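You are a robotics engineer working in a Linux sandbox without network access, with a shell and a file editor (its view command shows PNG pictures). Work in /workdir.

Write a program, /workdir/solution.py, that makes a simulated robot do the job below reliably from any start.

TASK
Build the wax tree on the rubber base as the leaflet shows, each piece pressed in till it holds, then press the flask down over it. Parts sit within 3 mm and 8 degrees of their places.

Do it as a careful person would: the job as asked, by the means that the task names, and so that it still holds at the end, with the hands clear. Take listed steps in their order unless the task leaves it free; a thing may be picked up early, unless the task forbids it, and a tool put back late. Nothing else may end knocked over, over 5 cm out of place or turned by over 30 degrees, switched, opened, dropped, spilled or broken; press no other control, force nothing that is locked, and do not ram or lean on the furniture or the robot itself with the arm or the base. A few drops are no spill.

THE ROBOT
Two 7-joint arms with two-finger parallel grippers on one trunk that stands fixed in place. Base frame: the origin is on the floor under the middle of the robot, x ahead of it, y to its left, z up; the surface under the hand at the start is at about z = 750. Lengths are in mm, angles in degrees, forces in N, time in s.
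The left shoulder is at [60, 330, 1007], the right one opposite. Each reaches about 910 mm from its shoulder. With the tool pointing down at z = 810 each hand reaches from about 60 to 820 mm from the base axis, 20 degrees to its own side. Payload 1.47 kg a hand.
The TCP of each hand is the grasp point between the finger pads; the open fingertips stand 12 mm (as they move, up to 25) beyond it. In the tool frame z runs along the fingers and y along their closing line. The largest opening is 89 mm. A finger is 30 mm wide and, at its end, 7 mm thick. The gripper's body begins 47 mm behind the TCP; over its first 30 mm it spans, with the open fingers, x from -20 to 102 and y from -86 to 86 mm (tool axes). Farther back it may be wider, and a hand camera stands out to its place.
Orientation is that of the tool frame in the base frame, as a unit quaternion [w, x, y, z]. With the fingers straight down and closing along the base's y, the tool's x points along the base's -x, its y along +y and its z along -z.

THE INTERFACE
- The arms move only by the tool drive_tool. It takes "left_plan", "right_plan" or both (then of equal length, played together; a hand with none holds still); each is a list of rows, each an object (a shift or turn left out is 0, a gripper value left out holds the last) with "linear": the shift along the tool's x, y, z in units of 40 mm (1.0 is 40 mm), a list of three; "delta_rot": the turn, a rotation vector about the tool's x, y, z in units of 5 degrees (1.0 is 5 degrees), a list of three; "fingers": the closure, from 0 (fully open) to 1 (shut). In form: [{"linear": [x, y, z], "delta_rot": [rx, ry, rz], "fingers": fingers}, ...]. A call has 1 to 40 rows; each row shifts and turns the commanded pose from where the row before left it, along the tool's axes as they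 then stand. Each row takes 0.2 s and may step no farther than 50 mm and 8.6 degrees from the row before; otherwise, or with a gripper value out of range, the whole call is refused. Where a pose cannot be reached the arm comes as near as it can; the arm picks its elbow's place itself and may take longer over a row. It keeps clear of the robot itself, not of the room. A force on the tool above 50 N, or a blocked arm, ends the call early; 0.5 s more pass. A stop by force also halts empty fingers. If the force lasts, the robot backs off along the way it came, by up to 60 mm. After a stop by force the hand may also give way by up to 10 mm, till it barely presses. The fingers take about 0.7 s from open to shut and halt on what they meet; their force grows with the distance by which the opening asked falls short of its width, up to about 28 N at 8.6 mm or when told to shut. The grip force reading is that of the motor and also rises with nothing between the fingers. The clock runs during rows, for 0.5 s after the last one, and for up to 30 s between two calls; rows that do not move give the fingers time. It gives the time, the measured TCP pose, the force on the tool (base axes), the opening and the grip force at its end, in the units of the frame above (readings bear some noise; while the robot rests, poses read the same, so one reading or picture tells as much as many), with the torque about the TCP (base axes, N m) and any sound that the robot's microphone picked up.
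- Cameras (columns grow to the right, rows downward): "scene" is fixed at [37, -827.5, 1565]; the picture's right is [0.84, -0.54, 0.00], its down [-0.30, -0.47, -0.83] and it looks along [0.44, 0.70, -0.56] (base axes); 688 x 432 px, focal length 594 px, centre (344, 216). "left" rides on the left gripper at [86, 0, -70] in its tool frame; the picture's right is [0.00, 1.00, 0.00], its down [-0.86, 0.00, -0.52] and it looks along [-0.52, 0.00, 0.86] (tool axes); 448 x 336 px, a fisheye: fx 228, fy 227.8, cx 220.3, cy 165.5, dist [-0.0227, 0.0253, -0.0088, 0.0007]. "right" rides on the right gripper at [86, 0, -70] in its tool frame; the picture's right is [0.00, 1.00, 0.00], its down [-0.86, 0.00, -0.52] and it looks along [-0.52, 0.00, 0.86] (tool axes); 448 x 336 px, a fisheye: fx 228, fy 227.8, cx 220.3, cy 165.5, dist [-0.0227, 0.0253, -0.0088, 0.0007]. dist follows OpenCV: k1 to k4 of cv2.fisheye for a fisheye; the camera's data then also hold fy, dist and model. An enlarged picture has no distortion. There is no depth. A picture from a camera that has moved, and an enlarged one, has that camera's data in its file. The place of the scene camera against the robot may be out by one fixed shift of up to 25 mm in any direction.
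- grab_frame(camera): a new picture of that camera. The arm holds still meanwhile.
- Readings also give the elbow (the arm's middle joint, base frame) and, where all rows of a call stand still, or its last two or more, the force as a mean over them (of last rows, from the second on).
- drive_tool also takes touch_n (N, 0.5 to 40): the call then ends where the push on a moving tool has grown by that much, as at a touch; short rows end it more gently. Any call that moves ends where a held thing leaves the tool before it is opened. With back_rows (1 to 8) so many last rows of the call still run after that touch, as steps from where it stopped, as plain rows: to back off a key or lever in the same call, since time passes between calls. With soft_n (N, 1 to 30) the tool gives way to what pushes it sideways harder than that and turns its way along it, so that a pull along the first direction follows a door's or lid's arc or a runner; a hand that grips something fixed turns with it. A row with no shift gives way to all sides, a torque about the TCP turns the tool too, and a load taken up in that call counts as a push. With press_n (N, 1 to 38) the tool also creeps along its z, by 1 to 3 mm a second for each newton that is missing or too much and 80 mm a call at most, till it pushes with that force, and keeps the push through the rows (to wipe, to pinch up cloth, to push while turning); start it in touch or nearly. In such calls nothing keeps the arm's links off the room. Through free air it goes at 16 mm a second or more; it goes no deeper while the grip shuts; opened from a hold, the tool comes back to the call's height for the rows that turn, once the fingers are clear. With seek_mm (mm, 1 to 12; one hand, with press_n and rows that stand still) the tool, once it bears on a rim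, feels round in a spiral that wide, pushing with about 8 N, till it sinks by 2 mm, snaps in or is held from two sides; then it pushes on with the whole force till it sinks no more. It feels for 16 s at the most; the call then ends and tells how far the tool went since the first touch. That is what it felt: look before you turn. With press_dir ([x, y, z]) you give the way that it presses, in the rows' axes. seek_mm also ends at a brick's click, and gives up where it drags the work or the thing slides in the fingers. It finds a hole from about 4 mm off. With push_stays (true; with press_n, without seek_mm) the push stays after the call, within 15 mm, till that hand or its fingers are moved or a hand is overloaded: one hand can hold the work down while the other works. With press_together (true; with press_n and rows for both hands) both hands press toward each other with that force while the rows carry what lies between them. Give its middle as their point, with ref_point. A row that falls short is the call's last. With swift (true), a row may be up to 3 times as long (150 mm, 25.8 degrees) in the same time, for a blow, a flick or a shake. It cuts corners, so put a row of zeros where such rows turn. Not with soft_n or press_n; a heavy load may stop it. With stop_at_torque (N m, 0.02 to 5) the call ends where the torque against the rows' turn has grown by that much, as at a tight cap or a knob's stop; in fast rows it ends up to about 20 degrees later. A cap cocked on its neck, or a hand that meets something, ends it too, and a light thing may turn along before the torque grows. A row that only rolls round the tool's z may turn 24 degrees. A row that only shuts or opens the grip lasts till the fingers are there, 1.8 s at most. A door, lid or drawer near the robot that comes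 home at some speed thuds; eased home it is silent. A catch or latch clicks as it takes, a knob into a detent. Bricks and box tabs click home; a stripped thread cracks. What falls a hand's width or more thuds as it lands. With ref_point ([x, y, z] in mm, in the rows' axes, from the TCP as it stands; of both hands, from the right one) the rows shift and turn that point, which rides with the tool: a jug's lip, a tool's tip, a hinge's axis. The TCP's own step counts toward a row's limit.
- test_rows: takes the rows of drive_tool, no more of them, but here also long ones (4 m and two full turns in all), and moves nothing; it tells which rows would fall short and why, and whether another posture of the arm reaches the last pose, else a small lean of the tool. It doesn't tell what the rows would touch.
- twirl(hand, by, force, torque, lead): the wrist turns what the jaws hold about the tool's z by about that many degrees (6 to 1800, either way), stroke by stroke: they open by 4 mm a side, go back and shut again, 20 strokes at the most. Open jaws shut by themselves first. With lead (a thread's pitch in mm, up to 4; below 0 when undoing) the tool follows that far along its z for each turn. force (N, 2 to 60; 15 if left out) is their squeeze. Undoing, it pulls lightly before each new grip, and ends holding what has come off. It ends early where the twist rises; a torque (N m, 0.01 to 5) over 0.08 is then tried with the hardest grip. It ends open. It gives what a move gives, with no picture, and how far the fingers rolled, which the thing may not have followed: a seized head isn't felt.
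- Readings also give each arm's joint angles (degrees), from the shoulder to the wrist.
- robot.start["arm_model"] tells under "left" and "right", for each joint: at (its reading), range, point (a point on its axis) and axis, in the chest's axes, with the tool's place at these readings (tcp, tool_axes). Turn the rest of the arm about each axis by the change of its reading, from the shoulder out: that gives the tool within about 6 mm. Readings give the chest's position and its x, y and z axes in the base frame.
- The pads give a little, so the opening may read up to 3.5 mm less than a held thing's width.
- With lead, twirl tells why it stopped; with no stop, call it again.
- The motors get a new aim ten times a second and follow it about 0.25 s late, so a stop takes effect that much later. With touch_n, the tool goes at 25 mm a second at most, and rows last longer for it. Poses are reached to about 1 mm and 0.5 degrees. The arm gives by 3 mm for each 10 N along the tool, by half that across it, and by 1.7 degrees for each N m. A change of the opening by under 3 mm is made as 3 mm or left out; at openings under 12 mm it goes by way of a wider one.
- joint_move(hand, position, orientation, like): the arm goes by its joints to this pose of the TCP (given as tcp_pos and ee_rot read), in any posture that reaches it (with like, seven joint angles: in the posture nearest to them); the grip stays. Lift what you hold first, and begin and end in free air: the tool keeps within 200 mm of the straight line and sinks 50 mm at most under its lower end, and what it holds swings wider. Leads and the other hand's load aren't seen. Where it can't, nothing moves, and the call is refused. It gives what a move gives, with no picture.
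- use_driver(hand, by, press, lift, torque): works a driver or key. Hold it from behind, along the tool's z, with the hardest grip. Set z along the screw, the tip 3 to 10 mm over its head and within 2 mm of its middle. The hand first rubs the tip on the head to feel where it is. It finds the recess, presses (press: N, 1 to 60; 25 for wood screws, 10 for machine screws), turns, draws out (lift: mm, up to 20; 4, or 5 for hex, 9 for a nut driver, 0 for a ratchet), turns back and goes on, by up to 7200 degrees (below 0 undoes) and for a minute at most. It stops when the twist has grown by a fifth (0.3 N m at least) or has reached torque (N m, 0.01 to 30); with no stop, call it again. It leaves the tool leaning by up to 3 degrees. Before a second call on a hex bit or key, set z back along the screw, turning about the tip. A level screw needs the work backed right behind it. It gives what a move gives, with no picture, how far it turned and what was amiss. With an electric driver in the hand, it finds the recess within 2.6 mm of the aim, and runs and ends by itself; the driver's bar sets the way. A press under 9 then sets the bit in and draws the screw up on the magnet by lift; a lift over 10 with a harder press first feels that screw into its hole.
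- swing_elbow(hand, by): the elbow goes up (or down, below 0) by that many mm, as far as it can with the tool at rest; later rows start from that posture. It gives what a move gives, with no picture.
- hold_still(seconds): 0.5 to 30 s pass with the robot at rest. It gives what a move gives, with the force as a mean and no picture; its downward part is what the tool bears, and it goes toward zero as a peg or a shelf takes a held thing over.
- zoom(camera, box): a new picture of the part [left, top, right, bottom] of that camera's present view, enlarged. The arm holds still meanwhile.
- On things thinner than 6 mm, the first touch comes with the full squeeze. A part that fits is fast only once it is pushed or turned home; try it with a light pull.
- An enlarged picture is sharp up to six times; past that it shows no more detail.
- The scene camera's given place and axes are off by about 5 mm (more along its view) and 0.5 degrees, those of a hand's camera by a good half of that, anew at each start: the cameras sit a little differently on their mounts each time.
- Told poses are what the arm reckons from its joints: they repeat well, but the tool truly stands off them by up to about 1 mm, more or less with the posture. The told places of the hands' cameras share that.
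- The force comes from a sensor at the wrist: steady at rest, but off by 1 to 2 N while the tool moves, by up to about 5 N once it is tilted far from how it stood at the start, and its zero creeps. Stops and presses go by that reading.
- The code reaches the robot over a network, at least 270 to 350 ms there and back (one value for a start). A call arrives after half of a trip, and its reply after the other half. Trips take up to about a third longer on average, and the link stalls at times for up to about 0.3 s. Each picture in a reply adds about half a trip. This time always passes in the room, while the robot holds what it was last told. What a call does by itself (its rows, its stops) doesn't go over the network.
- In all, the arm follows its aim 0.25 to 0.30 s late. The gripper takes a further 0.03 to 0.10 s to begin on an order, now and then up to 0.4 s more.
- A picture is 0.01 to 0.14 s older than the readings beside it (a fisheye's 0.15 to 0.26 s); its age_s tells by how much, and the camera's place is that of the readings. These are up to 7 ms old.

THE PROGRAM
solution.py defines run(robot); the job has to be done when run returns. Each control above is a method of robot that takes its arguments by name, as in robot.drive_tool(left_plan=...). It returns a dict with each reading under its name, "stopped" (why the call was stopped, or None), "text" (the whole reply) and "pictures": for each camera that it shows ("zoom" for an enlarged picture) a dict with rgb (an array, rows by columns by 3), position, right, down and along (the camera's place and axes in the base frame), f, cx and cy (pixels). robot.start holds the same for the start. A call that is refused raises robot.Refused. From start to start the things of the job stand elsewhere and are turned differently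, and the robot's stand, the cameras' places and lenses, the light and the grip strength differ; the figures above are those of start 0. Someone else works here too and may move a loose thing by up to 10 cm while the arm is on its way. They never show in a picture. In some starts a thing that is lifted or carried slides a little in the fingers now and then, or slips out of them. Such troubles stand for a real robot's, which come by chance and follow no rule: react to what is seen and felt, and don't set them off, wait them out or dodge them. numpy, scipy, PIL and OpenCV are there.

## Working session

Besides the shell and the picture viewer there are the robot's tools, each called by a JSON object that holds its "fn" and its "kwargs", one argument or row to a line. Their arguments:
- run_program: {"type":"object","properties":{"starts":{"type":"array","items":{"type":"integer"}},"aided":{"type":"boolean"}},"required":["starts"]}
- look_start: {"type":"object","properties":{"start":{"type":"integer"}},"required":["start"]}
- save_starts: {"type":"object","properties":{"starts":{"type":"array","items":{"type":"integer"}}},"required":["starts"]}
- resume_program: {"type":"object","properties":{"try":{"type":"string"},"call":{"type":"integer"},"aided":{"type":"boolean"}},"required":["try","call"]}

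Start 0 reads:
time_s: 0.0
left_tcp_pos: [401.1, 231.1, 1073.8]
left_ee_rot: [0.0, 0.0, 1.0, 0.001]
left_contact_force: [0.0, 0.0, 0.0]
left_moment: [0.0, 0.0, 0.0]
left_opening: 88.8
left_grasp_force: 0.0
left_joint angles: [36.2, -25.1, -15.7, 122.6, -6.7, 81.8, -157.1]
left_elbow: [5.0, 388.2, 1294.1]
right_tcp_pos: [444.8, -127.9, 993.7]
right_ee_rot: [0.0, 0.0, 1.0, 0.0]
right_contact_force: [0.0, 0.0, 0.0]
right_moment: [0.0, 0.0, 0.0]
right_opening: 88.8
right_grasp_force: 0.1
right_joint angles: [41.7, -7.8, -13.3, 120.8, -2.0, 66.8, -150.7]
right_elbow: [75.9, -331.9, 1304.0]
chest position: [0.1, -0.2, 1006.9]
chest axes: [[1.0, 0.0, 0.0], [0.0, 1.0, 0.0], [0.0, 0.0, 1.0]]
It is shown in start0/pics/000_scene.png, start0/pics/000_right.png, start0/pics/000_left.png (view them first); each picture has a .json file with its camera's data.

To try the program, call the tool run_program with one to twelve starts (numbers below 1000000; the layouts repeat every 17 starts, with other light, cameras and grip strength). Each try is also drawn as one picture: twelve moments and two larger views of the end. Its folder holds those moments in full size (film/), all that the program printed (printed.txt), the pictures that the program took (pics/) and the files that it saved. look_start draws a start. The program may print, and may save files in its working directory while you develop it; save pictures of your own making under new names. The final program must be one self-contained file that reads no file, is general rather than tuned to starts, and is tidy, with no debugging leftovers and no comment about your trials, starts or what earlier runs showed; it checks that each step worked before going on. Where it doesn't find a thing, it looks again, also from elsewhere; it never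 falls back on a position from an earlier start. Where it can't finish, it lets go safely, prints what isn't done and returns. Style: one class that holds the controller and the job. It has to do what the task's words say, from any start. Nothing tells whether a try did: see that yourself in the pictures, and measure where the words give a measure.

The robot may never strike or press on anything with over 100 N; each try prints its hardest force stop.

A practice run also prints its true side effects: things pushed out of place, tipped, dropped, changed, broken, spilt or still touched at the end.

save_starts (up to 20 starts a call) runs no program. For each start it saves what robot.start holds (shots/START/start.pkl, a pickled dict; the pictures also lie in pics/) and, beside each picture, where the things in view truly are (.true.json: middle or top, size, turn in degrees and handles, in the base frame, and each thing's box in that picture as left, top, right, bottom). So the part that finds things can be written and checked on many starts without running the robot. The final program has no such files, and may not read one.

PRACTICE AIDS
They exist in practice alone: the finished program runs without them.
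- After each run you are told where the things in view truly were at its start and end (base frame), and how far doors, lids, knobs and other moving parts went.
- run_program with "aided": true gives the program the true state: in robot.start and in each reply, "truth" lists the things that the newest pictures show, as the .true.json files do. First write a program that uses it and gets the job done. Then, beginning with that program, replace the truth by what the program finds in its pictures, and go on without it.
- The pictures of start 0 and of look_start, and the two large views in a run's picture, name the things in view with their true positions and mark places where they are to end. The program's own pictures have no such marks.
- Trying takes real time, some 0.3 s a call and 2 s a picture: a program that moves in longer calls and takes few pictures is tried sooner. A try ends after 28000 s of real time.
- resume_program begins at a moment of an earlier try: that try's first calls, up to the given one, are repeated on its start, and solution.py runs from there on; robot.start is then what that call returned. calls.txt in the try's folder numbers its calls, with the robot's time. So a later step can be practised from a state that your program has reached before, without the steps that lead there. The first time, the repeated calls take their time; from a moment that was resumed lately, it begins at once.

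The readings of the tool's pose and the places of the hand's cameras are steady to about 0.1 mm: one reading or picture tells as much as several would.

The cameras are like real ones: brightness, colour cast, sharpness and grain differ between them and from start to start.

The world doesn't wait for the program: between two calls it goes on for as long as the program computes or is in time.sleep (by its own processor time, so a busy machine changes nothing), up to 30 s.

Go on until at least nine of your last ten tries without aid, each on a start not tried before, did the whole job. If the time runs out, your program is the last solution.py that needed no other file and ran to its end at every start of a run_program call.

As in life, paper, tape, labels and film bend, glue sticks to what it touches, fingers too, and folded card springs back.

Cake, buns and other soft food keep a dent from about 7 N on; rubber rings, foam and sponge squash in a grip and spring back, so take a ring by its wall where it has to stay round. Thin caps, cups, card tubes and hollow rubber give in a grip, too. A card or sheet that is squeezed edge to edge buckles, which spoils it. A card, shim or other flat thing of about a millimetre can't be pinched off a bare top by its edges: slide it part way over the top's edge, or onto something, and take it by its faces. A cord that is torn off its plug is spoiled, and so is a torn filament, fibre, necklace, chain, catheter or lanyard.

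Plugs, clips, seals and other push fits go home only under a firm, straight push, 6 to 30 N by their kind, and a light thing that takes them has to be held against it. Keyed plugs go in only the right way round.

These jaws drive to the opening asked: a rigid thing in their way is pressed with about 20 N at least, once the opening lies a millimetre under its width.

```bash
cd /workdir; ls -laR . | head -50; cat start0/pics/*.json; nproc; free -g; python3 -c "import cv2, scipy, numpy; print(cv2.__version__, scipy.__version__, numpy.__version__)"
```

```text
.:
total 16
drwxr-xr-x  4 agent agent 4096 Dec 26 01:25 .
drwxr-xr-x 22 root  root  4096 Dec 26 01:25 ..
drwxr-xr-x  2 agent agent 4096 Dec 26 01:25 pics
drwxr-xr-x  3 agent agent 4096 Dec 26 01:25 start0

./pics:
total 8
drwxr-xr-x 2 agent agent 4096 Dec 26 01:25 .
drwxr-xr-x 4 agent agent 4096 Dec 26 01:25 ..

./start0:
total 12
drwxr-xr-x 3 agent agent 4096 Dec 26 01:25 .
drwxr-xr-x 4 agent agent 4096 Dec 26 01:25 ..
drwxr-xr-x 2 agent agent 4096 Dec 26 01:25 pics

./start0/pics:
total 896
drwxr-xr-x 2 agent agent   4096 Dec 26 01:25 .
drwxr-xr-x 3 agent agent   4096 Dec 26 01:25 ..
-rw-r--r-- 1 agent agent    270 Jan  1  1970 000_left.json
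-rw-r--r-- 1 agent agent 210143 Jan  1  1970 000_left.png
-rw-r--r-- 1 agent agent    271 Jan  1  1970 000_right.json
-rw-r--r-- 1 agent agent 220018 Jan  1  1970 000_right.png
-rw-r--r-- 1 agent agent    196 Jan  1  1970 000_scene.json
-rw-r--r-- 1 agent agent 462831 Jan  1  1970 000_scene.png
{"position": [315.1, 230.6, 1144.0], "right": [-0.0004, 1.0, 0.002], "down": [0.8558, -0.0006, 0.5174], "along": [0.5174, 0.0019, -0.8558], "f": 228.0, "cx": 220.3, "cy": 165.5, "fy": 227.8, "dist": [-0.0227, 0.0253, -0.0088, 0.0007], "model": "fisheye", "age_s": 0.179}{"position": [358.5, -128.3, 1063.5], "right": [-0.0004, 1.0, 0.0002], "down": [0.8558, 0.0002, 0.5173], "along": [0.5173, 0.0004, -0.8558], "f": 228.0, "cx": 220.3, "cy": 165.5, "fy": 227.8, "dist": [-0.0227, 0.0253, -0.0088, 0.0007], "model": "fisheye", "age_s": 0.176}{"position": [37.0, -827.5, 1565.0], "right": [0.8437, -0.5368, 0.0], "down": [-0.3005, -0.4723, -0.8286], "along": [0.4449, 0.6991, -0.5598], "f": 593.5, "cx": 344.0, "cy": 216.0, "age_s": 0.031}2
               total        used        free      shared  buff/cache   available
Mem:               3           0           3           0           0           3
Swap:              0           0           0
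4.12.0 1.16.1 2.3.5
```

View /workdir/start0/pics/000_scene.png

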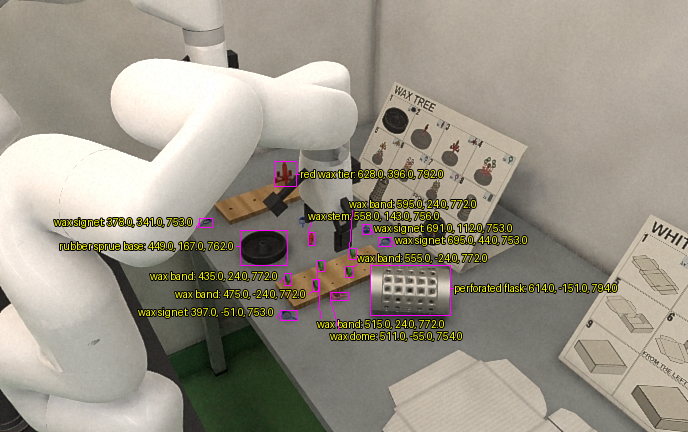

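View /workdir/start0/pics/000_right.png

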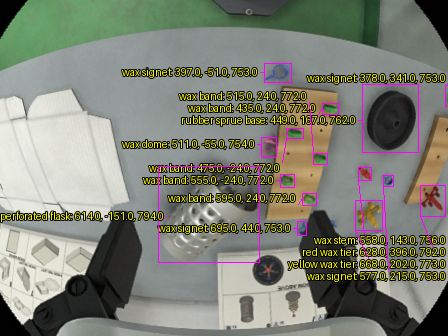

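View /workdir/start0/pics/000_left.png

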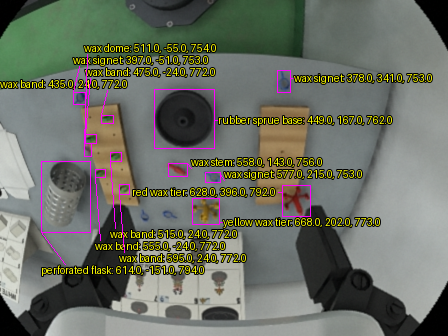

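{"fn": "save_starts", "kwargs": {
  "starts": [0,1,2,3,4,5,6,7,8,9,10,11,12,13,14,15,16]
}}

```text
shots/0: start.pkl, pics/000_scene.true.json, pics/000_right.true.json, pics/000_left.true.json
shots/1: start.pkl, pics/000_scene.true.json, pics/000_right.true.json, pics/000_left.true.json
shots/2: start.pkl, pics/000_scene.true.json, pics/000_right.true.json, pics/000_left.true.json
shots/3: start.pkl, pics/000_scene.true.json, pics/000_right.true.json, pics/000_left.true.json
shots/4: start.pkl, pics/000_scene.true.json, pics/000_right.true.json, pics/000_left.true.json
shots/5: start.pkl, pics/000_scene.true.json, pics/000_right.true.json, pics/000_left.true.json
shots/6: start.pkl, pics/000_scene.true.json, pics/000_right.true.json, pics/000_left.true.json
shots/7: start.pkl, pics/000_scene.true.json, pics/000_right.true.json, pics/000_left.true.json
shots/8: start.pkl, pics/000_scene.true.json, pics/000_right.true.json, pics/000_left.true.json
shots/9: start.pkl, pics/000_scene.true.json, pics/000_right.true.json, pics/000_left.true.json
shots/10: start.pkl, pics/000_scene.true.json, pics/000_right.true.json, pics/000_left.true.json
shots/11: start.pkl, pics/000_scene.true.json, pics/000_right.true.json, pics/000_left.true.json
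shots/12: start.pkl, pics/000_scene.true.json, pics/000_right.true.json, pics/000_left.true.json
shots/13: start.pkl, pics/000_scene.true.json, pics/000_right.true.json, pics/000_left.true.json
shots/14: start.pkl, pics/000_scene.true.json, pics/000_right.true.json, pics/000_left.true.json
shots/15: start.pkl, pics/000_scene.true.json, pics/000_right.true.json, pics/000_left.true.json
shots/16: start.pkl, pics/000_scene.true.json, pics/000_right.true.json, pics/000_left.true.json
```

{"fn": "look_start", "kwargs": {
  "start": 1
}}

```text
time_s: 0.0
left_tcp_pos: [409.8, 215.7, 1098.6]
left_ee_rot: [0.0, 0.0, 1.0, 0.0]
left_contact_force: [0.0, 0.0, 0.0]
left_moment: [0.0, 0.0, 0.0]
left_opening: 88.8
left_grasp_force: 0.0
left_joint angles: [36.8, -21.9, -14.7, 116.2, -5.5, 85.1, -156.5]
left_elbow: [17.9, 378.0, 1298.1]
right_tcp_pos: [359.4, -155.2, 1096.0]
right_ee_rot: [0.0, 0.0, 1.0, 0.0]
right_contact_force: [0.0, 0.0, 0.0]
right_moment: [0.0, 0.0, 0.0]
right_opening: 88.8
right_grasp_force: 0.0
right_joint angles: [64.5, -28.7, -25.4, 119.7, -11.9, 86.7, -137.4]
right_elbow: [38.0, -428.8, 1286.9]
chest position: [-0.2, 0.0, 1006.9]
chest axes: [[1.0, 0.0, 0.0], [0.0, 1.0, 0.0], [0.0, 0.0, 1.0]]
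pictures: runs/002_start1/pics/000_scene.png, runs/002_start1/pics/000_right.png, runs/002_start1/pics/000_left.png
```

```bash
cd /workdir; ls -R shots/0; cat shots/0/pics/000_scene.true.json; echo; cat shots/0/pics/000_left.true.json; python3 -c "
import pickle
d=pickle.load(open('shots/0/start.pkl','rb'))
for k,v in d.items():
    if k!='pictures': print(k,repr(v))
    else:
        for c,p in v.items(): print(c,{a:(b if a!='rgb' else b.shape) for a,b in p.items()})
"
```

```text
shots/0:
pics
start.pkl

shots/0/pics:
000_left.json
000_left.png
000_left.true.json
000_right.json
000_right.png
000_right.true.json
000_scene.json
000_scene.png
000_scene.true.json
{"time_s": 0.0, "things": [{"name": "rubber sprue base", "centre": [449.0, 167.0, 762.0], "size": [104.0, 104.0, 24.0], "yaw": -129.0, "tilt": 0, "foot_top_z": [750.0, 774.0], "box": [240, 230, 287, 265]}, {"name": "wax stem", "centre": [558.0, 143.0, 756.0], "size": [13.0, 13.0, 40.0], "yaw": -123.0, "tilt": 90, "foot_top_z": [750.0, 763.0], "box": [308, 232, 314, 245]}, {"name": "red wax tier", "centre": [628.0, 396.0, 792.0], "size": [61.0, 58.0, 56.0], "yaw": -129.0, "tilt": 0, "foot_top_z": [764.0, 820.0], "box": [274, 161, 296, 186]}, {"name": "wax band", "centre": [435.0, 24.0, 772.0], "size": [20.0, 6.0, 34.0], "yaw": -90.0, "tilt": 0, "foot_top_z": [755.0, 789.0], "box": [284, 273, 291, 285]}, {"name": "wax band", "centre": [475.0, -24.0, 772.0], "size": [20.0, 6.0, 34.0], "yaw": -90.0, "tilt": 0, "foot_top_z": [755.0, 789.0], "box": [312, 279, 319, 291]}, {"name": "wax band", "centre": [515.0, 24.0, 772.0], "size": [20.0, 6.0, 34.0], "yaw": -90.0, "tilt": 0, "foot_top_z": [755.0, 789.0], "box": [317, 260, 324, 271]}, {"name": "wax band", "centre": [555.0, -24.0, 772.0], "size": [20.0, 6.0, 34.0], "yaw":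 -90.0, "tilt": 0, "foot_top_z": [755.0, 789.0], "box": [345, 266, 353, 277]}, {"name": "wax band", "centre": [595.0, 24.0, 772.0], "size": [20.0, 6.0, 34.0], "yaw": -90.0, "tilt": 0, "foot_top_z": [755.0, 789.0], "box": [349, 248, 356, 259]}, {"name": "yellow wax tier", "centre": [668.0, 202.0, 773.0], "size": [61.0, 58.0, 46.0], "yaw": -43.0, "tilt": 0, "foot_top_z": [750.0, 796.0]}, {"name": "wax signet", "centre": [691.0, 112.0, 753.0], "size": [20.0, 10.0, 37.0], "yaw": -30.0, "tilt": 85, "foot_top_z": [747.0, 760.0], "box": [362, 224, 370, 234]}, {"name": "wax signet", "centre": [378.0, 341.0, 753.0], "size": [20.0, 10.0, 37.0], "yaw": 105.0, "tilt": 85, "foot_top_z": [745.0, 761.0], "box": [199, 218, 212, 227]}, {"name": "wax signet", "centre": [695.0, 44.0, 753.0], "size": [20.0, 10.0, 37.0], "yaw": 95.0, "tilt": 85, "foot_top_z": [747.0, 760.0], "box": [378, 237, 391, 246]}, {"name": "wax signet", "centre": [397.0, -51.0, 753.0], "size": [20.0, 10.0, 37.0], "yaw": -148.0, "tilt": 85, "foot_top_z": [747.0, 760.0], "box": [280, 310, 297, 320]}, {"name": "wax signet", "centre": [577.0, 215.0, 753.0], "size": [20.0, 10.0, 37.0], "yaw": 152.0, "tilt": 85, "foot_top_z": [747.0, 760.0]}, {"name": "wax dome", "centre": [511.0, -55.0, 754.0], "size": [20.0, 13.0, 35.0], "yaw": -112.0, "tilt": 82, "foot_top_z": [744.0, 764.0], "box": [330, 292, 348, 300]}, {"name": "perforated flask", "centre": [614.0, -151.0, 794.0], "size": [89.0, 89.0, 150.0], "yaw": 53.0, "tilt": 90, "foot_top_z": [750.0, 839.0], "box": [370, 265, 450, 315]}]}
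{"time_s": 0.0, "things": [{"name": "rubber sprue base", "centre": [449.0, 167.0, 762.0], "size": [104.0, 104.0, 24.0], "yaw": -129.0, "tilt": 0, "foot_top_z": [750.0, 774.0], "box": [154, 89, 214, 148]}, {"name": "wax stem", "centre": [558.0, 143.0, 756.0], "size": [13.0, 13.0, 40.0], "yaw": -123.0, "tilt": 90, "foot_top_z": [750.0, 763.0], "box": [168, 163, 187, 176]}, {"name": "red wax tier", "centre": [628.0, 396.0, 792.0], "size": [61.0, 58.0, 56.0], "yaw": -129.0, "tilt": 0, "foot_top_z": [764.0, 820.0], "box": [282, 185, 310, 216]}, {"name": "wax band", "centre": [435.0, 24.0, 772.0], "size": [20.0, 6.0, 34.0], "yaw": -90.0, "tilt": 0, "foot_top_z": [755.0, 789.0], "box": [101, 115, 113, 123]}, {"name": "wax band", "centre": [475.0, -24.0, 772.0], "size": [20.0, 6.0, 34.0], "yaw": -90.0, "tilt": 0, "foot_top_z": [755.0, 789.0], "box": [85, 134, 96, 143]}, {"name": "wax band", "centre": [515.0, 24.0, 772.0], "size": [20.0, 6.0, 34.0], "yaw": -90.0, "tilt": 0, "foot_top_z": [755.0, 789.0], "box": [110, 152, 121, 161]}, {"name": "wax band", "centre": [555.0, -24.0, 772.0], "size": [20.0, 6.0, 34.0], "yaw": -90.0, "tilt": 0, "foot_top_z": [755.0, 789.0], "box": [95, 169, 105, 177]}, {"name": "wax band", "centre": [595.0, 24.0, 772.0], "size": [20.0, 6.0, 34.0], "yaw": -90.0, "tilt": 0, "foot_top_z": [755.0, 789.0], "box": [119, 184, 129, 194]}, {"name": "yellow wax tier", "centre": [668.0, 202.0, 773.0], "size": [61.0, 58.0, 46.0], "yaw": -43.0, "tilt": 0, "foot_top_z": [750.0, 796.0], "box": [192, 198, 219, 224]}, {"name": "wax signet", "centre": [691.0, 112.0, 753.0], "size": [20.0, 10.0, 37.0], "yaw": -30.0, "tilt": 85, "foot_top_z": [747.0, 760.0]}, {"name": "wax signet", "centre": [378.0, 341.0, 753.0], "size": [20.0, 10.0, 37.0], "yaw": 105.0, "tilt": 85, "foot_top_z":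 [745.0, 761.0], "box": [277, 70, 290, 92]}, {"name": "wax signet", "centre": [695.0, 44.0, 753.0], "size": [20.0, 10.0, 37.0], "yaw": 95.0, "tilt": 85, "foot_top_z": [747.0, 760.0]}, {"name": "wax signet", "centre": [397.0, -51.0, 753.0], "size": [20.0, 10.0, 37.0], "yaw": -148.0, "tilt": 85, "foot_top_z": [747.0, 760.0], "box": [73, 92, 85, 104]}, {"name": "wax signet", "centre": [577.0, 215.0, 753.0], "size": [20.0, 10.0, 37.0], "yaw": 152.0, "tilt": 85, "foot_top_z": [747.0, 760.0], "box": [205, 172, 220, 182]}, {"name": "wax dome", "centre": [511.0, -55.0, 754.0], "size": [20.0, 13.0, 35.0], "yaw": -112.0, "tilt": 82, "foot_top_z": [744.0, 764.0], "box": [84, 143, 91, 156]}, {"name": "perforated flask", "centre": [614.0, -151.0, 794.0], "size": [89.0, 89.0, 150.0], "yaw": 53.0, "tilt": 90, "foot_top_z": [750.0, 839.0], "box": [41, 161, 90, 232]}]}stopped None
text 'time_s: 0.0\nleft_tcp_pos: [401.1, 231.1, 1073.8]\nleft_ee_rot: [0.0, 0.0, 1.0, 0.001]\nleft_contact_force: [0.0, 0.0, 0.0]\nleft_moment: [0.0, 0.0, 0.0]\nleft_opening: 88.8\nleft_grasp_force: 0.0\nleft_joint angles: [36.2, -25.1, -15.7, 122.6, -6.7, 81.8, -157.1]\nleft_elbow: [5.0, 388.2, 1294.1]\nright_tcp_pos: [444.8, -127.9, 993.7]\nright_ee_rot: [0.0, 0.0, 1.0, 0.0]\nright_contact_force: [0.0, 0.0, 0.0]\nright_moment: [0.0, 0.0, 0.0]\nright_opening: 88.8\nright_grasp_force: 0.1\nright_joint angles: [41.7, -7.8, -13.3, 120.8, -2.0, 66.8, -150.7]\nright_elbow: [75.9, -331.9, 1304.0]\nchest position: [0.1, -0.2, 1006.9]\nchest axes: [[1.0, 0.0, 0.0], [0.0, 1.0, 0.0], [0.0, 0.0, 1.0]]'
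time_s 0.0
left_tcp_pos [401.1, 231.1, 1073.8]
left_ee_rot [0.0, 0.0, 1.0, 0.001]
left_contact_force [0.0, 0.0, 0.0]
left_moment [0.0, 0.0, 0.0]
left_opening 88.8
left_grasp_force 0.0
left_joint angles [36.2, -25.1, -15.7, 122.6, -6.7, 81.8, -157.1]
left_elbow [5.0, 388.2, 1294.1]
right_tcp_pos [444.8, -127.9, 993.7]
right_ee_rot [0.0, 0.0, 1.0, 0.0]
right_contact_force [0.0, 0.0, 0.0]
right_moment [0.0, 0.0, 0.0]
right_opening 88.8
right_grasp_force 0.1
right_joint angles [41.7, -7.8, -13.3, 120.8, -2.0, 66.8, -150.7]
right_elbow [75.9, -331.9, 1304.0]
chest position [0.1, -0.2, 1006.9]
chest axes [[1.0, 0.0, 0.0], [0.0, 1.0, 0.0], [0.0, 0.0, 1.0]]
scene {'position': array([  37. , -827.5, 1565. ]), 'right': array([ 0.8437, -0.5368,  0.    ]), 'down': array([-0.3005, -0.4723, -0.8286]), 'along': array([ 0.4449,  0.6991, -0.5598]), 'f': 593.5, 'cx': 344.0, 'cy': 216.0, 'age_s': 0.031, 'rgb': (432, 688, 3)}
right {'position': array([ 358.5, -128.3, 1063.5]), 'right': array([-4.e-04,  1.e+00,  2.e-04]), 'down': array([8.558e-01, 2.000e-04, 5.173e-01]), 'along': array([ 5.173e-01,  4.000e-04, -8.558e-01]), 'f': 228.0, 'cx': 220.3, 'cy': 165.5, 'fy': 227.8, 'dist': array([-0.0227,  0.0253, -0.0088,  0.0007]), 'model': 'fisheye', 'age_s': 0.176, 'rgb': (336, 448, 3)}
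left {'position': array([ 315.1,  230.6, 1144. ]), 'right': array([-4.e-04,  1.e+00,  2.e-03]), 'down': array([ 8.558e-01, -6.000e-04,  5.174e-01]), 'along': array([ 0.5174,  0.0019, -0.8558]), 'f': 228.0, 'cx': 220.3, 'cy': 165.5, 'fy': 227.8, 'dist': array([-0.0227,  0.0253, -0.0088,  0.0007]), 'model': 'fisheye', 'age_s': 0.179, 'rgb': (336, 448, 3)}
arm_model {'left': {'at': [36.16, -25.08, -15.72, 122.56, -6.74, 81.77, -157.14], 'range': [[-175.0, 175.0], [-116.0, 118.0], [-175.0, 175.0], [-3.0, 181.0], [-175.0, 175.0], [-95.0, 178.0], [-175.0, 175.0]], 'point': [[60.0, 330.0, 0.0], [60.0, 330.0, 0.0], [-40.3, 403.3, 265.4], [5.1, 387.8, 286.8], [331.2, 260.3, 313.8], [331.2, 260.3, 313.8], [401.2, 231.0, 216.8]], 'axis': [[0.0, 0.0, -1.0], [0.59, 0.8074, 0.0], [0.3423, -0.2501, -0.9057], [0.3698, 0.922, -0.1148], [-0.9122, 0.3838, 0.1436], [0.388, 0.9217, 0.0013], [-0.0001, -0.0013, 1.0]], 'slides': [False, False, False, False, False, False, False], 'tcp': [401.2, 231.2, 67.0], 'tool_axes': [[-1.0, -0.0005, -0.0001], [-0.0005, 1.0, 0.0013], [0.0001, 0.0013, -1.0]]}, 'right': {'at': [41.75, -7.78, -13.31, 120.78, -1.96, 66.82, -150.67], 'range': [[-175.0, 175.0], [-116.0, 118.0], [-175.0, 175.0], [-3.0, 181.0], [-175.0, 175.0], [-95.0, 178.0], [-175.0, 175.0]], 'point': [[60.0, -330.0, 0.0], [60.0, -330.0, 0.0], [30.4, -356.4, 290.3], [76.2, -331.7, 297.2], [378.6, -164.9, 233.5], [378.6, -164.9, 233.5], [444.8, -127.7, 136.5]], 'axis': [[0.0, 0.0, 1.0], [-0.6659, 0.7461, 0.0], [-0.101, -0.0901, 0.9908], [-0.4779, 0.8779, 0.0312], [0.8014, 0.4502, -0.3939], [-0.4899, 0.8718, -0.0003], [-0.0001, -0.0004, -1.0]], 'slides': [False, False, False, False, False, False, False], 'tcp': [444.8, -127.8, -13.3], 'tool_axes': [[-1.0, -0.0001, 0.0001], [-0.0001, 1.0, -0.0004], [-0.0001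, -0.0004, -1.0]]}}
```

View /workdir/runs/002_start1/pics/000_scene.png

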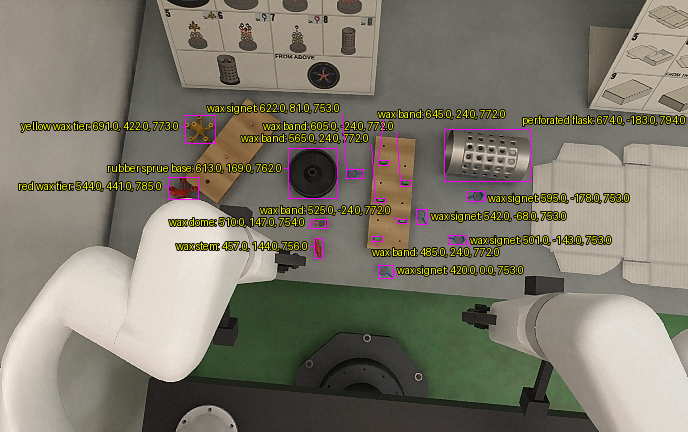

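```bash
cd /workdir; mkdir -p v; cat > /tmp/m.py <<'E'
import pickle, json, cv2, numpy as np
for g in range(0,17,6):
    ims=[]
    for s in range(g,min(g+6,17)):
        d=pickle.load(open(f'shots/{s}/start.pkl','rb'))
        im=d['pictures']['scene']['rgb'][:,:,::-1].copy()
        cv2.putText(im,str(s),(5,25),0,1,(0,0,255),2); ims.append(im)
    while len(ims)<6: ims.append(ims[0]*0)
    cv2.imwrite(f'v/sc{g}.png',np.vstack([np.hstack(ims[i:i+2]) for i in (0,2,4)]))
for s in range(17):
    d=pickle.load(open(f'shots/{s}/start.pkl','rb'))
    print(s,'cam',d['pictures']['scene']['position'],d['pictures']['scene']['f'],d['left_tcp_pos'],d['right_tcp_pos'],d['chest position'])
    seen=set()
    for c in ('scene','left','right'):
        for t in json.load(open(f'shots/{s}/pics/000_{c}.true.json'))['things']:
            k=(t['name'],tuple(t['centre']))
            if k in seen: continue
            seen.add(k)
            if s<5: print('   ',t['name'],t['centre'],t['size'],t['yaw'],t['tilt'])
    print('  ',len(seen))
E
python3 /tmp/m.py
```

```text
0 cam [  37.  -827.5 1565. ] 593.5 [401.1, 231.1, 1073.8] [444.8, -127.9, 993.7] [0.1, -0.2, 1006.9]
    rubber sprue base [449.0, 167.0, 762.0] [104.0, 104.0, 24.0] -129.0 0
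    wax stem [558.0, 143.0, 756.0] [13.0, 13.0, 40.0] -123.0 90
    red wax tier [628.0, 396.0, 792.0] [61.0, 58.0, 56.0] -129.0 0
    wax band [435.0, 24.0, 772.0] [20.0, 6.0, 34.0] -90.0 0
    wax band [475.0, -24.0, 772.0] [20.0, 6.0, 34.0] -90.0 0
    wax band [515.0, 24.0, 772.0] [20.0, 6.0, 34.0] -90.0 0
    wax band [555.0, -24.0, 772.0] [20.0, 6.0, 34.0] -90.0 0
    wax band [595.0, 24.0, 772.0] [20.0, 6.0, 34.0] -90.0 0
    yellow wax tier [668.0, 202.0, 773.0] [61.0, 58.0, 46.0] -43.0 0
    wax signet [691.0, 112.0, 753.0] [20.0, 10.0, 37.0] -30.0 85
    wax signet [378.0, 341.0, 753.0] [20.0, 10.0, 37.0] 105.0 85
    wax signet [695.0, 44.0, 753.0] [20.0, 10.0, 37.0] 95.0 85
    wax signet [397.0, -51.0, 753.0] [20.0, 10.0, 37.0] -148.0 85
    wax signet [577.0, 215.0, 753.0] [20.0, 10.0, 37.0] 152.0 85
    wax dome [511.0, -55.0, 754.0] [20.0, 13.0, 35.0] -112.0 82
    perforated flask [614.0, -151.0, 794.0] [89.0, 89.0, 150.0] 53.0 90
   16
1 cam [ 385.4   75.3 1775.7] 495.6 [409.8, 215.7, 1098.6] [359.4, -155.2, 1096.0] [-0.2, 0.0, 1006.9]
    rubber sprue base [613.0, 169.0, 762.0] [104.0, 104.0, 24.0] -175.0 0
    wax stem [457.0, 144.0, 756.0] [13.0, 13.0, 40.0] 16.0 90
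    red wax tier [544.0, 441.0, 785.0] [61.0, 58.0, 56.0] -12.0 15
    wax band [485.0, 24.0, 772.0] [20.0, 6.0, 34.0] -90.0 0
    wax band [525.0, -24.0, 772.0] [20.0, 6.0, 34.0] -90.0 0
    wax band [565.0, 24.0, 772.0] [20.0, 6.0, 34.0] -90.0 0
    wax band [605.0, -24.0, 772.0] [20.0, 6.0, 34.0] -90.0 0
    wax band [645.0, 24.0, 772.0] [20.0, 6.0, 34.0] -90.0 0
    yellow wax tier [691.0, 422.0, 773.0] [61.0, 58.0, 46.0] -85.0 0
    wax signet [542.0, -68.0, 753.0] [20.0, 10.0, 37.0] 125.0 85
    wax signet [420.0, 0.0, 753.0] [20.0, 10.0, 37.0] 148.0 85
    wax signet [622.0, 81.0, 753.0] [20.0, 10.0, 37.0] -172.0 85
    wax signet [501.0, -143.0, 753.0] [20.0, 10.0, 37.0] -3.0 85
    wax signet [595.0, -178.0, 753.0] [20.0, 10.0, 37.0] 14.0 85
    wax dome [510.0, 147.0, 754.0] [20.0, 13.0, 35.0] -5.0 82
    perforated flask [674.0, -183.0, 794.0] [89.0, 89.0, 150.0] -179.0 90
   16
2 cam [ 390.8  -60.5 1797.1] 408.4 [441.2, 236.1, 1030.9] [443.2, -134.8, 1029.8] [0.0, -0.1, 1006.9]
    rubber sprue base [749.0, 256.0, 762.0] [104.0, 104.0, 24.0] 171.0 0
    wax stem [608.0, 224.0, 756.0] [13.0, 13.0, 40.0] -63.0 90
    red wax tier [565.0, 505.0, 778.0] [61.0, 58.0, 56.0] -116.0 0
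    wax band [535.0, 124.0, 772.0] [20.0, 6.0, 34.0] -90.0 0
    wax band [575.0, 76.0, 772.0] [20.0, 6.0, 34.0] -90.0 0
    wax band [615.0, 124.0, 772.0] [20.0, 6.0, 34.0] -90.0 0
    wax band [655.0, 76.0, 772.0] [20.0, 6.0, 34.0] -90.0 0
    wax band [695.0, 124.0, 772.0] [20.0, 6.0, 34.0] -90.0 0
    yellow wax tier [621.0, 400.0, 787.0] [61.0, 58.0, 46.0] 151.0 0
    wax signet [613.0, -10.0, 753.0] [20.0, 10.0, 37.0] -133.0 85
    wax signet [538.0, 268.0, 753.0] [20.0, 10.0, 37.0] 53.0 85
    wax signet [486.0, 72.0, 753.0] [20.0, 10.0, 37.0] 125.0 85
    wax signet [493.0, -12.0, 753.0] [20.0, 10.0, 37.0] -159.0 85
    wax signet [563.0, 200.0, 753.0] [20.0, 10.0, 37.0] 164.0 85
    wax dome [552.0, -29.0, 754.0] [20.0, 13.0, 35.0] 12.0 82
    perforated flask [819.0, -90.0, 794.0] [89.0, 89.0, 150.0] -133.0 90
   16
3 cam [ 369.1 -452.2 1595. ] 548.2 [365.7, 140.5, 1097.1] [370.0, -130.9, 1077.3] [-0.0, -0.0, 1007.1]
    rubber sprue base [655.0, 166.0, 762.0] [104.0, 104.0, 24.0] -7.0 0
    wax stem [627.0, 263.0, 756.0] [13.0, 13.0, 40.0] -87.0 90
    red wax tier [456.0, 454.0, 778.0] [61.0, 58.0, 56.0] -132.0 0
    wax band [435.0, 74.0, 772.0] [20.0, 6.0, 34.0] -90.0 0
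    wax band [475.0, 26.0, 772.0] [20.0, 6.0, 34.0] -90.0 0
    wax band [515.0, 74.0, 772.0] [20.0, 6.0, 34.0] -90.0 0
    wax band [555.0, 26.0, 772.0] [20.0, 6.0, 34.0] -90.0 0
    wax band [595.0, 74.0, 772.0] [20.0, 6.0, 34.0] -90.0 0
    yellow wax tier [475.0, 275.0, 773.0] [61.0, 58.0, 46.0] -91.0 0
    wax signet [380.0, -58.0, 753.0] [20.0, 10.0, 37.0] 74.0 85
    wax signet [699.0, -199.0, 753.0] [20.0, 10.0, 37.0] 83.0 85
    wax signet [384.0, 187.0, 753.0] [20.0, 10.0, 37.0] -139.0 85
    wax signet [515.0, -27.0, 753.0] [20.0, 10.0, 37.0] 111.0 85
    wax signet [672.0, 0.0, 753.0] [20.0, 10.0, 37.0] -35.0 85
    wax dome [694.0, 316.0, 754.0] [20.0, 13.0, 35.0] 32.0 82
    perforated flask [633.0, -89.0, 794.0] [89.0, 89.0, 150.0] 146.0 90
   16
4 cam [ 150.5 -938.5 1589.5] 593.5 [375.5, 111.2, 1071.7] [376.7, -268.7, 1084.1] [0.0, -0.1, 1006.9]
    rubber sprue base [628.0, 33.0, 762.0] [104.0, 104.0, 24.0] -95.0 0
    wax stem [429.0, 141.0, 756.0] [13.0, 13.0, 40.0] -71.0 90
    red wax tier [416.0, 213.0, 778.0] [61.0, 58.0, 56.0] 101.0 0
    wax band [488.0, -70.0, 772.0] [20.0, 6.0, 34.0] -95.0 0
    wax band [523.0, -122.0, 772.0] [20.0, 6.0, 34.0] -95.0 0
    wax band [568.0, -78.0, 772.0] [20.0, 6.0, 34.0] -95.0 0
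    wax band [603.0, -129.0, 772.0] [20.0, 6.0, 34.0] -95.0 0
    wax band [647.0, -85.0, 772.0] [20.0, 6.0, 34.0] -95.0 0
    yellow wax tier [659.0, 360.0, 778.0] [61.0, 58.0, 46.0] 12.0 14
    wax signet [432.0, 62.0, 753.0] [20.0, 10.0, 37.0] -54.0 85
    wax signet [517.0, 113.0, 753.0] [20.0, 10.0, 37.0] 95.0 85
    wax signet [537.0, 11.0, 753.0] [20.0, 10.0, 37.0] -30.0 85
    wax signet [461.0, -268.0, 753.0] [20.0, 10.0, 37.0] -35.0 85
    wax signet [736.0, 98.0, 753.0] [20.0, 10.0, 37.0] 84.0 85
    wax dome [473.0, -196.0, 754.0] [20.0, 13.0, 35.0] 137.0 82
    perforated flask [650.0, -259.0, 794.0] [89.0, 89.0, 150.0] -138.0 90
   16
5 cam [ 245.6 -823.2 1594.4] 593.5 [438.3, 149.7, 1069.1] [435.0, -158.6, 1055.7] [-0.1, -0.1, 1007.1]
   16
6 cam [ 515.9 -681.3 1436.5] 499.2 [363.7, 144.9, 1098.0] [427.5, -176.7, 1070.4] [0.2, 0.2, 1007.0]
   16
7 cam [  18.1 -384.1 1402.9] 544.4 [394.8, 242.2, 1092.4] [428.4, -175.6, 1017.0] [0.1, -0.1, 1007.0]
   16
8 cam [ 398.6 -608.3 1466.3] 518.0 [441.3, 138.6, 1006.1] [394.8, -240.5, 1072.1] [0.1, -0.1, 1007.0]
   16
9 cam [ 348.8 -554.2 1397.6] 498.9 [463.9, 225.7, 1002.0] [375.1, -112.6, 1066.8] [0.1, -0.1, 1006.8]
   16
10 cam [ 437.4 -439.1 1614.4] 522.5 [428.2, 174.8, 1072.7] [416.6, -201.1, 1086.6] [0.0, -0.1, 1006.9]
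   16
11 cam [ 199.5  180.1 1809.3] 396.9 [423.5, 310.6, 1021.3] [389.1, -46.9, 1054.1] [0.1, 0.2, 1007.0]
   16
12 cam [ 279.4  -24.7 1780.2] 517.2 [462.4, 210.1, 1010.1] [418.4, -198.7, 1043.1] [-0.1, -0.1, 1006.9]
   16
13 cam [ 432.8   61.3 1695.8] 449.6 [422.9, 326.1, 1030.2] [456.9, -74.7, 991.1] [-0.0, -0.1, 1006.9]
   16
14 cam [ 446.1 -575.5 1404.9] 525.5 [363.3, 146.7, 1104.3] [368.7, -132.8, 1114.1] [0.1, 0.1, 1006.8]
   16
15 cam [  79.5 -347.6 2052.8] 593.5 [372.4, 121.6, 1078.9] [423.2, -187.1, 1037.3] [-0.1, -0.1, 1007.1]
   16
16 cam [ 249.7 -702.  1352.1] 593.5 [369.2, 130.7, 1079.4] [424.2, -184.8, 1023.7] [0.0, 0.0, 1006.9]
   16
```

View /workdir/v/sc0.png

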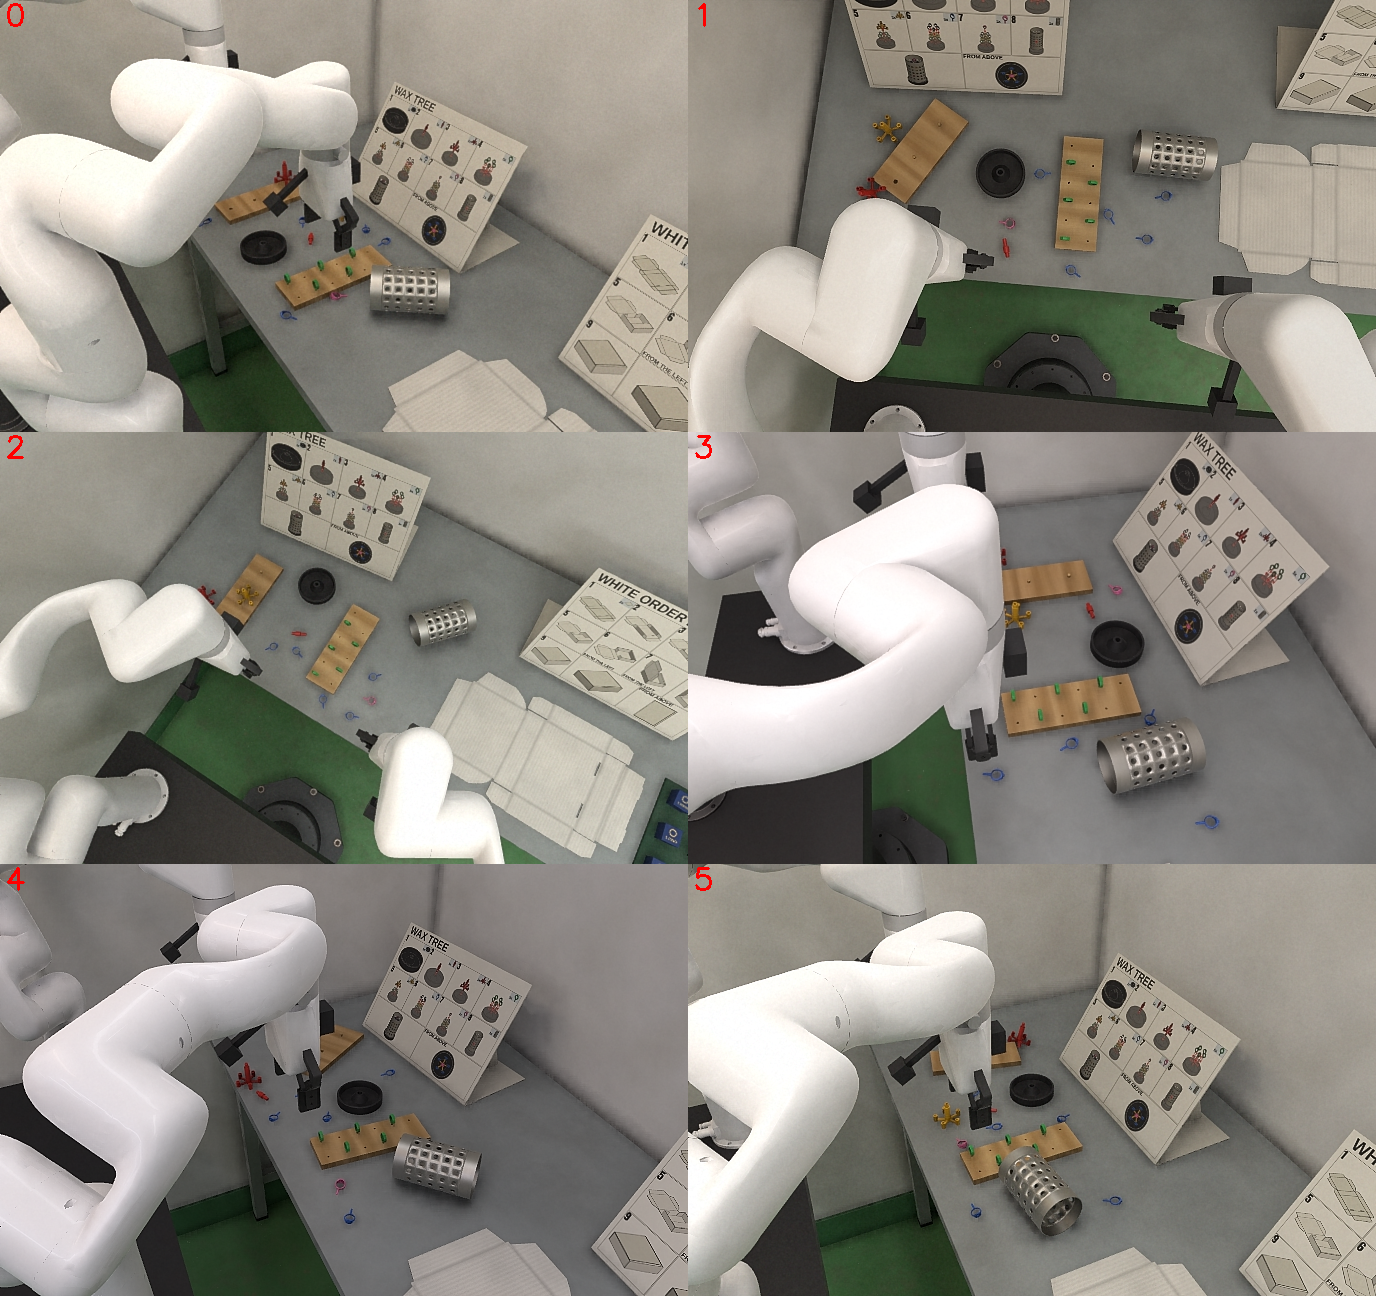

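```bash
cd /workdir; cat > /tmp/m.py <<'E'
import pickle, json, cv2, numpy as np
for s in range(17):
    seen={}
    for c in ('scene','left','right'):
        for t in json.load(open(f'shots/{s}/pics/000_{c}.true.json'))['things']:
            seen[(t['name'],tuple(t['centre']))]=t
    o=f'{s}: '
    for t in seen.values():
        n=t['name']
        if 'signet' in n or 'band' in n or 'dome' in n or 'stem' in n: continue
        o+=f"{n.split()[0]} {[int(x) for x in t['centre']]} y{int(t['yaw'])} t{t['tilt']}; "
    print(o)
    print('     ',[(t['name'].split()[1][:3],*[int(x) for x in t['centre']],t['tilt']) for t in seen.values() if t['name'].split()[1] in('signet','dome','stem')], [ (*[int(x) for x in t['centre']],t['tilt'],t['yaw']) for t in seen.values() if 'band' in t['name']][::4])
E
python3 /tmp/m.py
```

```text
0: rubber [449, 167, 762] y-129 t0; red [628, 396, 792] y-129 t0; yellow [668, 202, 773] y-43 t0; perforated [614, -151, 794] y53 t90; 
      [('ste', 558, 143, 756, 90), ('sig', 691, 112, 753, 85), ('sig', 378, 341, 753, 85), ('sig', 695, 44, 753, 85), ('sig', 397, -51, 753, 85), ('sig', 577, 215, 753, 85), ('dom', 511, -55, 754, 82)] [(435, 24, 772, 0, -90.0), (595, 24, 772, 0, -90.0)]
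1: rubber [613, 169, 762] y-175 t0; red [544, 441, 785] y-12 t15; yellow [691, 422, 773] y-85 t0; perforated [674, -183, 794] y-179 t90; 
      [('ste', 457, 144, 756, 90), ('sig', 542, -68, 753, 85), ('sig', 420, 0, 753, 85), ('sig', 622, 81, 753, 85), ('sig', 501, -143, 753, 85), ('sig', 595, -178, 753, 85), ('dom', 510, 147, 754, 82)] [(485, 24, 772, 0, -90.0), (645, 24, 772, 0, -90.0)]
2: rubber [749, 256, 762] y171 t0; red [565, 505, 778] y-116 t0; yellow [621, 400, 787] y151 t0; perforated [819, -90, 794] y-133 t90; 
      [('ste', 608, 224, 756, 90), ('sig', 613, -10, 753, 85), ('sig', 538, 268, 753, 85), ('sig', 486, 72, 753, 85), ('sig', 493, -12, 753, 85), ('sig', 563, 200, 753, 85), ('dom', 552, -29, 754, 82)] [(535, 124, 772, 0, -90.0), (695, 124, 772, 0, -90.0)]
3: rubber [655, 166, 762] y-7 t0; red [456, 454, 778] y-132 t0; yellow [475, 275, 773] y-91 t0; perforated [633, -89, 794] y146 t90; 
      [('ste', 627, 263, 756, 90), ('sig', 380, -58, 753, 85), ('sig', 699, -199, 753, 85), ('sig', 384, 187, 753, 85), ('sig', 515, -27, 753, 85), ('sig', 672, 0, 753, 85), ('dom', 694, 316, 754, 82)] [(435, 74, 772, 0, -90.0), (595, 74, 772, 0, -90.0)]
4: rubber [628, 33, 762] y-95 t0; red [416, 213, 778] y101 t0; yellow [659, 360, 778] y12 t14; perforated [650, -259, 794] y-138 t90; 
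      [('ste', 429, 141, 756, 90), ('sig', 432, 62, 753, 85), ('sig', 517, 113, 753, 85), ('sig', 537, 11, 753, 85), ('sig', 461, -268, 753, 85), ('sig', 736, 98, 753, 85), ('dom', 473, -196, 754, 82)] [(488, -70, 772, 0, -95.0), (647, -85, 772, 0, -95.0)]
5: rubber [688, 179, 762] y-13 t0; red [750, 386, 784] y158 t16; yellow [477, 169, 773] y70 t0; perforated [560, -142, 794] y-167 t90; 
      [('ste', 570, 157, 756, 90), ('sig', 691, -189, 753, 85), ('sig', 445, -105, 753, 85), ('sig', 563, 228, 753, 85), ('sig', 715, 67, 753, 85), ('sig', 563, 100, 753, 85), ('dom', 480, 82, 754, 82)] [(485, 24, 772, 0, -90.0), (645, 24, 772, 0, -90.0)]
6: rubber [587, 128, 762] y-172 t0; red [613, 344, 792] y167 t0; yellow [485, 265, 773] y-92 t0; perforated [714, -164, 794] y-98 t90; 
      [('ste', 546, -152, 756, 90), ('sig', 558, -297, 753, 85), ('sig', 483, 157, 753, 85), ('sig', 756, 111, 753, 85), ('sig', 705, 46, 753, 85), ('sig', 583, 35, 753, 85), ('dom', 702, 125, 754, 82)] [(535, -26, 772, 0, -90.0), (695, -26, 772, 0, -90.0)]
7: rubber [598, 198, 762] y-80 t0; red [632, 434, 792] y84 t0; yellow [413, 203, 773] y-119 t0; perforated [393, -102, 794] y-69 t90; 
      [('ste', 384, 485, 756, 90), ('sig', 633, -41, 753, 85), ('sig', 510, -72, 753, 85), ('sig', 552, -68, 753, 85), ('sig', 332, 14, 753, 85), ('sig', 518, 301, 753, 85), ('dom', 588, -132, 754, 82)] [(400, 66, 772, 0, -93.0), (560, 58, 772, 0, -93.0)]
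8: rubber [671, 95, 762] y27 t0; red [515, 348, 785] y-79 t18; yellow [620, 289, 787] y9 t0; perforated [534, -254, 794] y-97 t90; 
      [('ste', 434, 183, 756, 90), ('sig', 782, -214, 753, 85), ('sig', 465, 60, 753, 85), ('sig', 769, -105, 753, 85), ('sig', 567, 161, 753, 85), ('sig', 647, -303, 753, 85), ('dom', 479, 121, 754, 82)] [(485, -26, 772, 0, -90.0), (645, -26, 772, 0, -90.0)]
9: rubber [594, 126, 762] y-174 t0; red [484, 392, 778] y-76 t0; yellow [369, 254, 773] y136 t0; perforated [489, -117, 794] y-112 t90; 
      [('ste', 562, 439, 756, 90), ('sig', 431, 112, 753, 85), ('sig', 498, 209, 753, 85), ('sig', 708, 164, 753, 85), ('sig', 411, 177, 753, 85), ('sig', 712, -22, 753, 85), ('dom', 500, -224, 754, 82)] [(435, 24, 772, 0, -90.0), (595, 24, 772, 0, -90.0)]
10: rubber [717, 85, 762] y-90 t0; red [537, 385, 784] y-81 t15; yellow [746, 351, 782] y-121 t23; perforated [637, -248, 794] y-125 t90; 
      [('ste', 679, 208, 756, 90), ('sig', 767, 198, 753, 85), ('sig', 742, -129, 753, 85), ('sig', 805, -293, 753, 85), ('sig', 596, 188, 753, 85), ('sig', 510, -161, 753, 85), ('dom', 831, 75, 754, 82)] [(584, -31, 772, 0, -83.0), (743, -12, 772, 0, -83.0)]
11: rubber [564, 230, 762] y-82 t0; red [324, 192, 778] y-166 t0; yellow [406, 146, 773] y-7 t0; perforated [626, -149, 794] y-81 t90; 
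      [('ste', 313, 459, 756, 90), ('sig', 308, 58, 753, 85), ('sig', 529, -36, 753, 85), ('sig', 367, -97, 753, 85), ('sig', 451, 231, 753, 85), ('sig', 446, -101, 753, 85), ('dom', 603, 118, 754, 82)] [(385, 74, 772, 0, -90.0), (545, 74, 772, 0, -90.0)]
12: rubber [623, 89, 762] y-28 t0; red [582, 210, 786] y-160 t20; yellow [383, 338, 773] y-109 t0; perforated [659, -226, 794] y-128 t90; 
      [('ste', 492, 370, 756, 90), ('sig', 465, 106, 753, 85), ('sig', 381, 172, 753, 85), ('sig', 492, 51, 753, 85), ('sig', 471, -147, 753, 85), ('sig', 390, 60, 753, 85), ('dom', 395, 120, 754, 82)] [(435, -26, 772, 0, -90.0), (595, -26, 772, 0, -90.0)]
13: rubber [655, 221, 762] y94 t0; red [624, 387, 792] y-10 t0; yellow [739, 353, 780] y55 t16; perforated [545, -95, 794] y33 t90; 
      [('ste', 684, 131, 756, 90), ('sig', 556, 175, 753, 85), ('sig', 702, -142, 753, 85), ('sig', 702, -47, 753, 85), ('sig', 748, 201, 753, 85), ('sig', 469, 117, 753, 85), ('dom', 501, 233, 754, 82)] [(535, 74, 772, 0, -90.0), (695, 74, 772, 0, -90.0)]
14: rubber [648, 147, 762] y-90 t0; red [631, 419, 785] y-75 t20; yellow [479, 178, 773] y131 t0; perforated [503, -168, 794] y141 t90; tier [524, 323, 760] y-71 t0; 
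      [('ste', 734, 234, 756, 90), ('sig', 407, 14, 753, 85), ('sig', 399, 137, 753, 84), ('sig', 708, -105, 753, 85), ('sig', 646, -76, 753, 85), ('dom', 683, 286, 754, 82)] [(480, 53, 772, 0, -91.0), (640, 50, 772, 0, -91.0)]
15: rubber [377, 83, 762] y-158 t0; red [504, 150, 778] y-93 t0; yellow [310, 267, 773] y-31 t0; perforated [605, -233, 794] y24 t90; 
      [('ste', 662, 105, 756, 90), ('sig', 376, -188, 753, 85), ('sig', 514, 64, 753, 85), ('sig', 461, -178, 753, 85), ('sig', 640, -19, 753, 85), ('sig', 603, 178, 753, 85), ('dom', 642, 245, 754, 82)] [(353, -25, 772, 0, -90.0), (513, -25, 772, 0, -90.0)]
16: rubber [602, 124, 762] y-171 t0; red [555, 377, 784] y114 t15; yellow [594, 230, 781] y-168 t20; perforated [694, -229, 794] y30 t90; 
      [('ste', 417, 192, 756, 90), ('sig', 450, -141, 753, 85), ('sig', 423, 101, 753, 85), ('sig', 420, 0, 753, 85), ('sig', 494, 81, 753, 85), ('sig', 478, 204, 753, 85), ('dom', 573, -137, 754, 82)] [(485, -26, 772, 0, -90.0), (645, -26, 772, 0, -90.0)]
```

```bash
cd /workdir; cat > solution.py <<'E'
import numpy as np, cv2
def run(robot):
    def z(cam, box, name):
        r = robot.zoom(camera=cam, box=box)
        p = r['pictures']['zoom']
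        print(name, p['rgb'].shape, {k:v for k,v in p.items() if k!='rgb'})
    z('scene',[420,0,640,250],'leaf')
    z('scene',[450,10,560,110],'leaf')
    z('scene',[520,50,630,160],'leaf')
    z('scene',[420,80,530,180],'leaf')
    z('scene',[480,120,590,230],'leaf')
    z('scene',[400,175,460,240],'base')
    z('scene',[300,160,370,215],'yellow')
    z('left',[100,100,300,250],'x')
E
```

```text
(no output)
```

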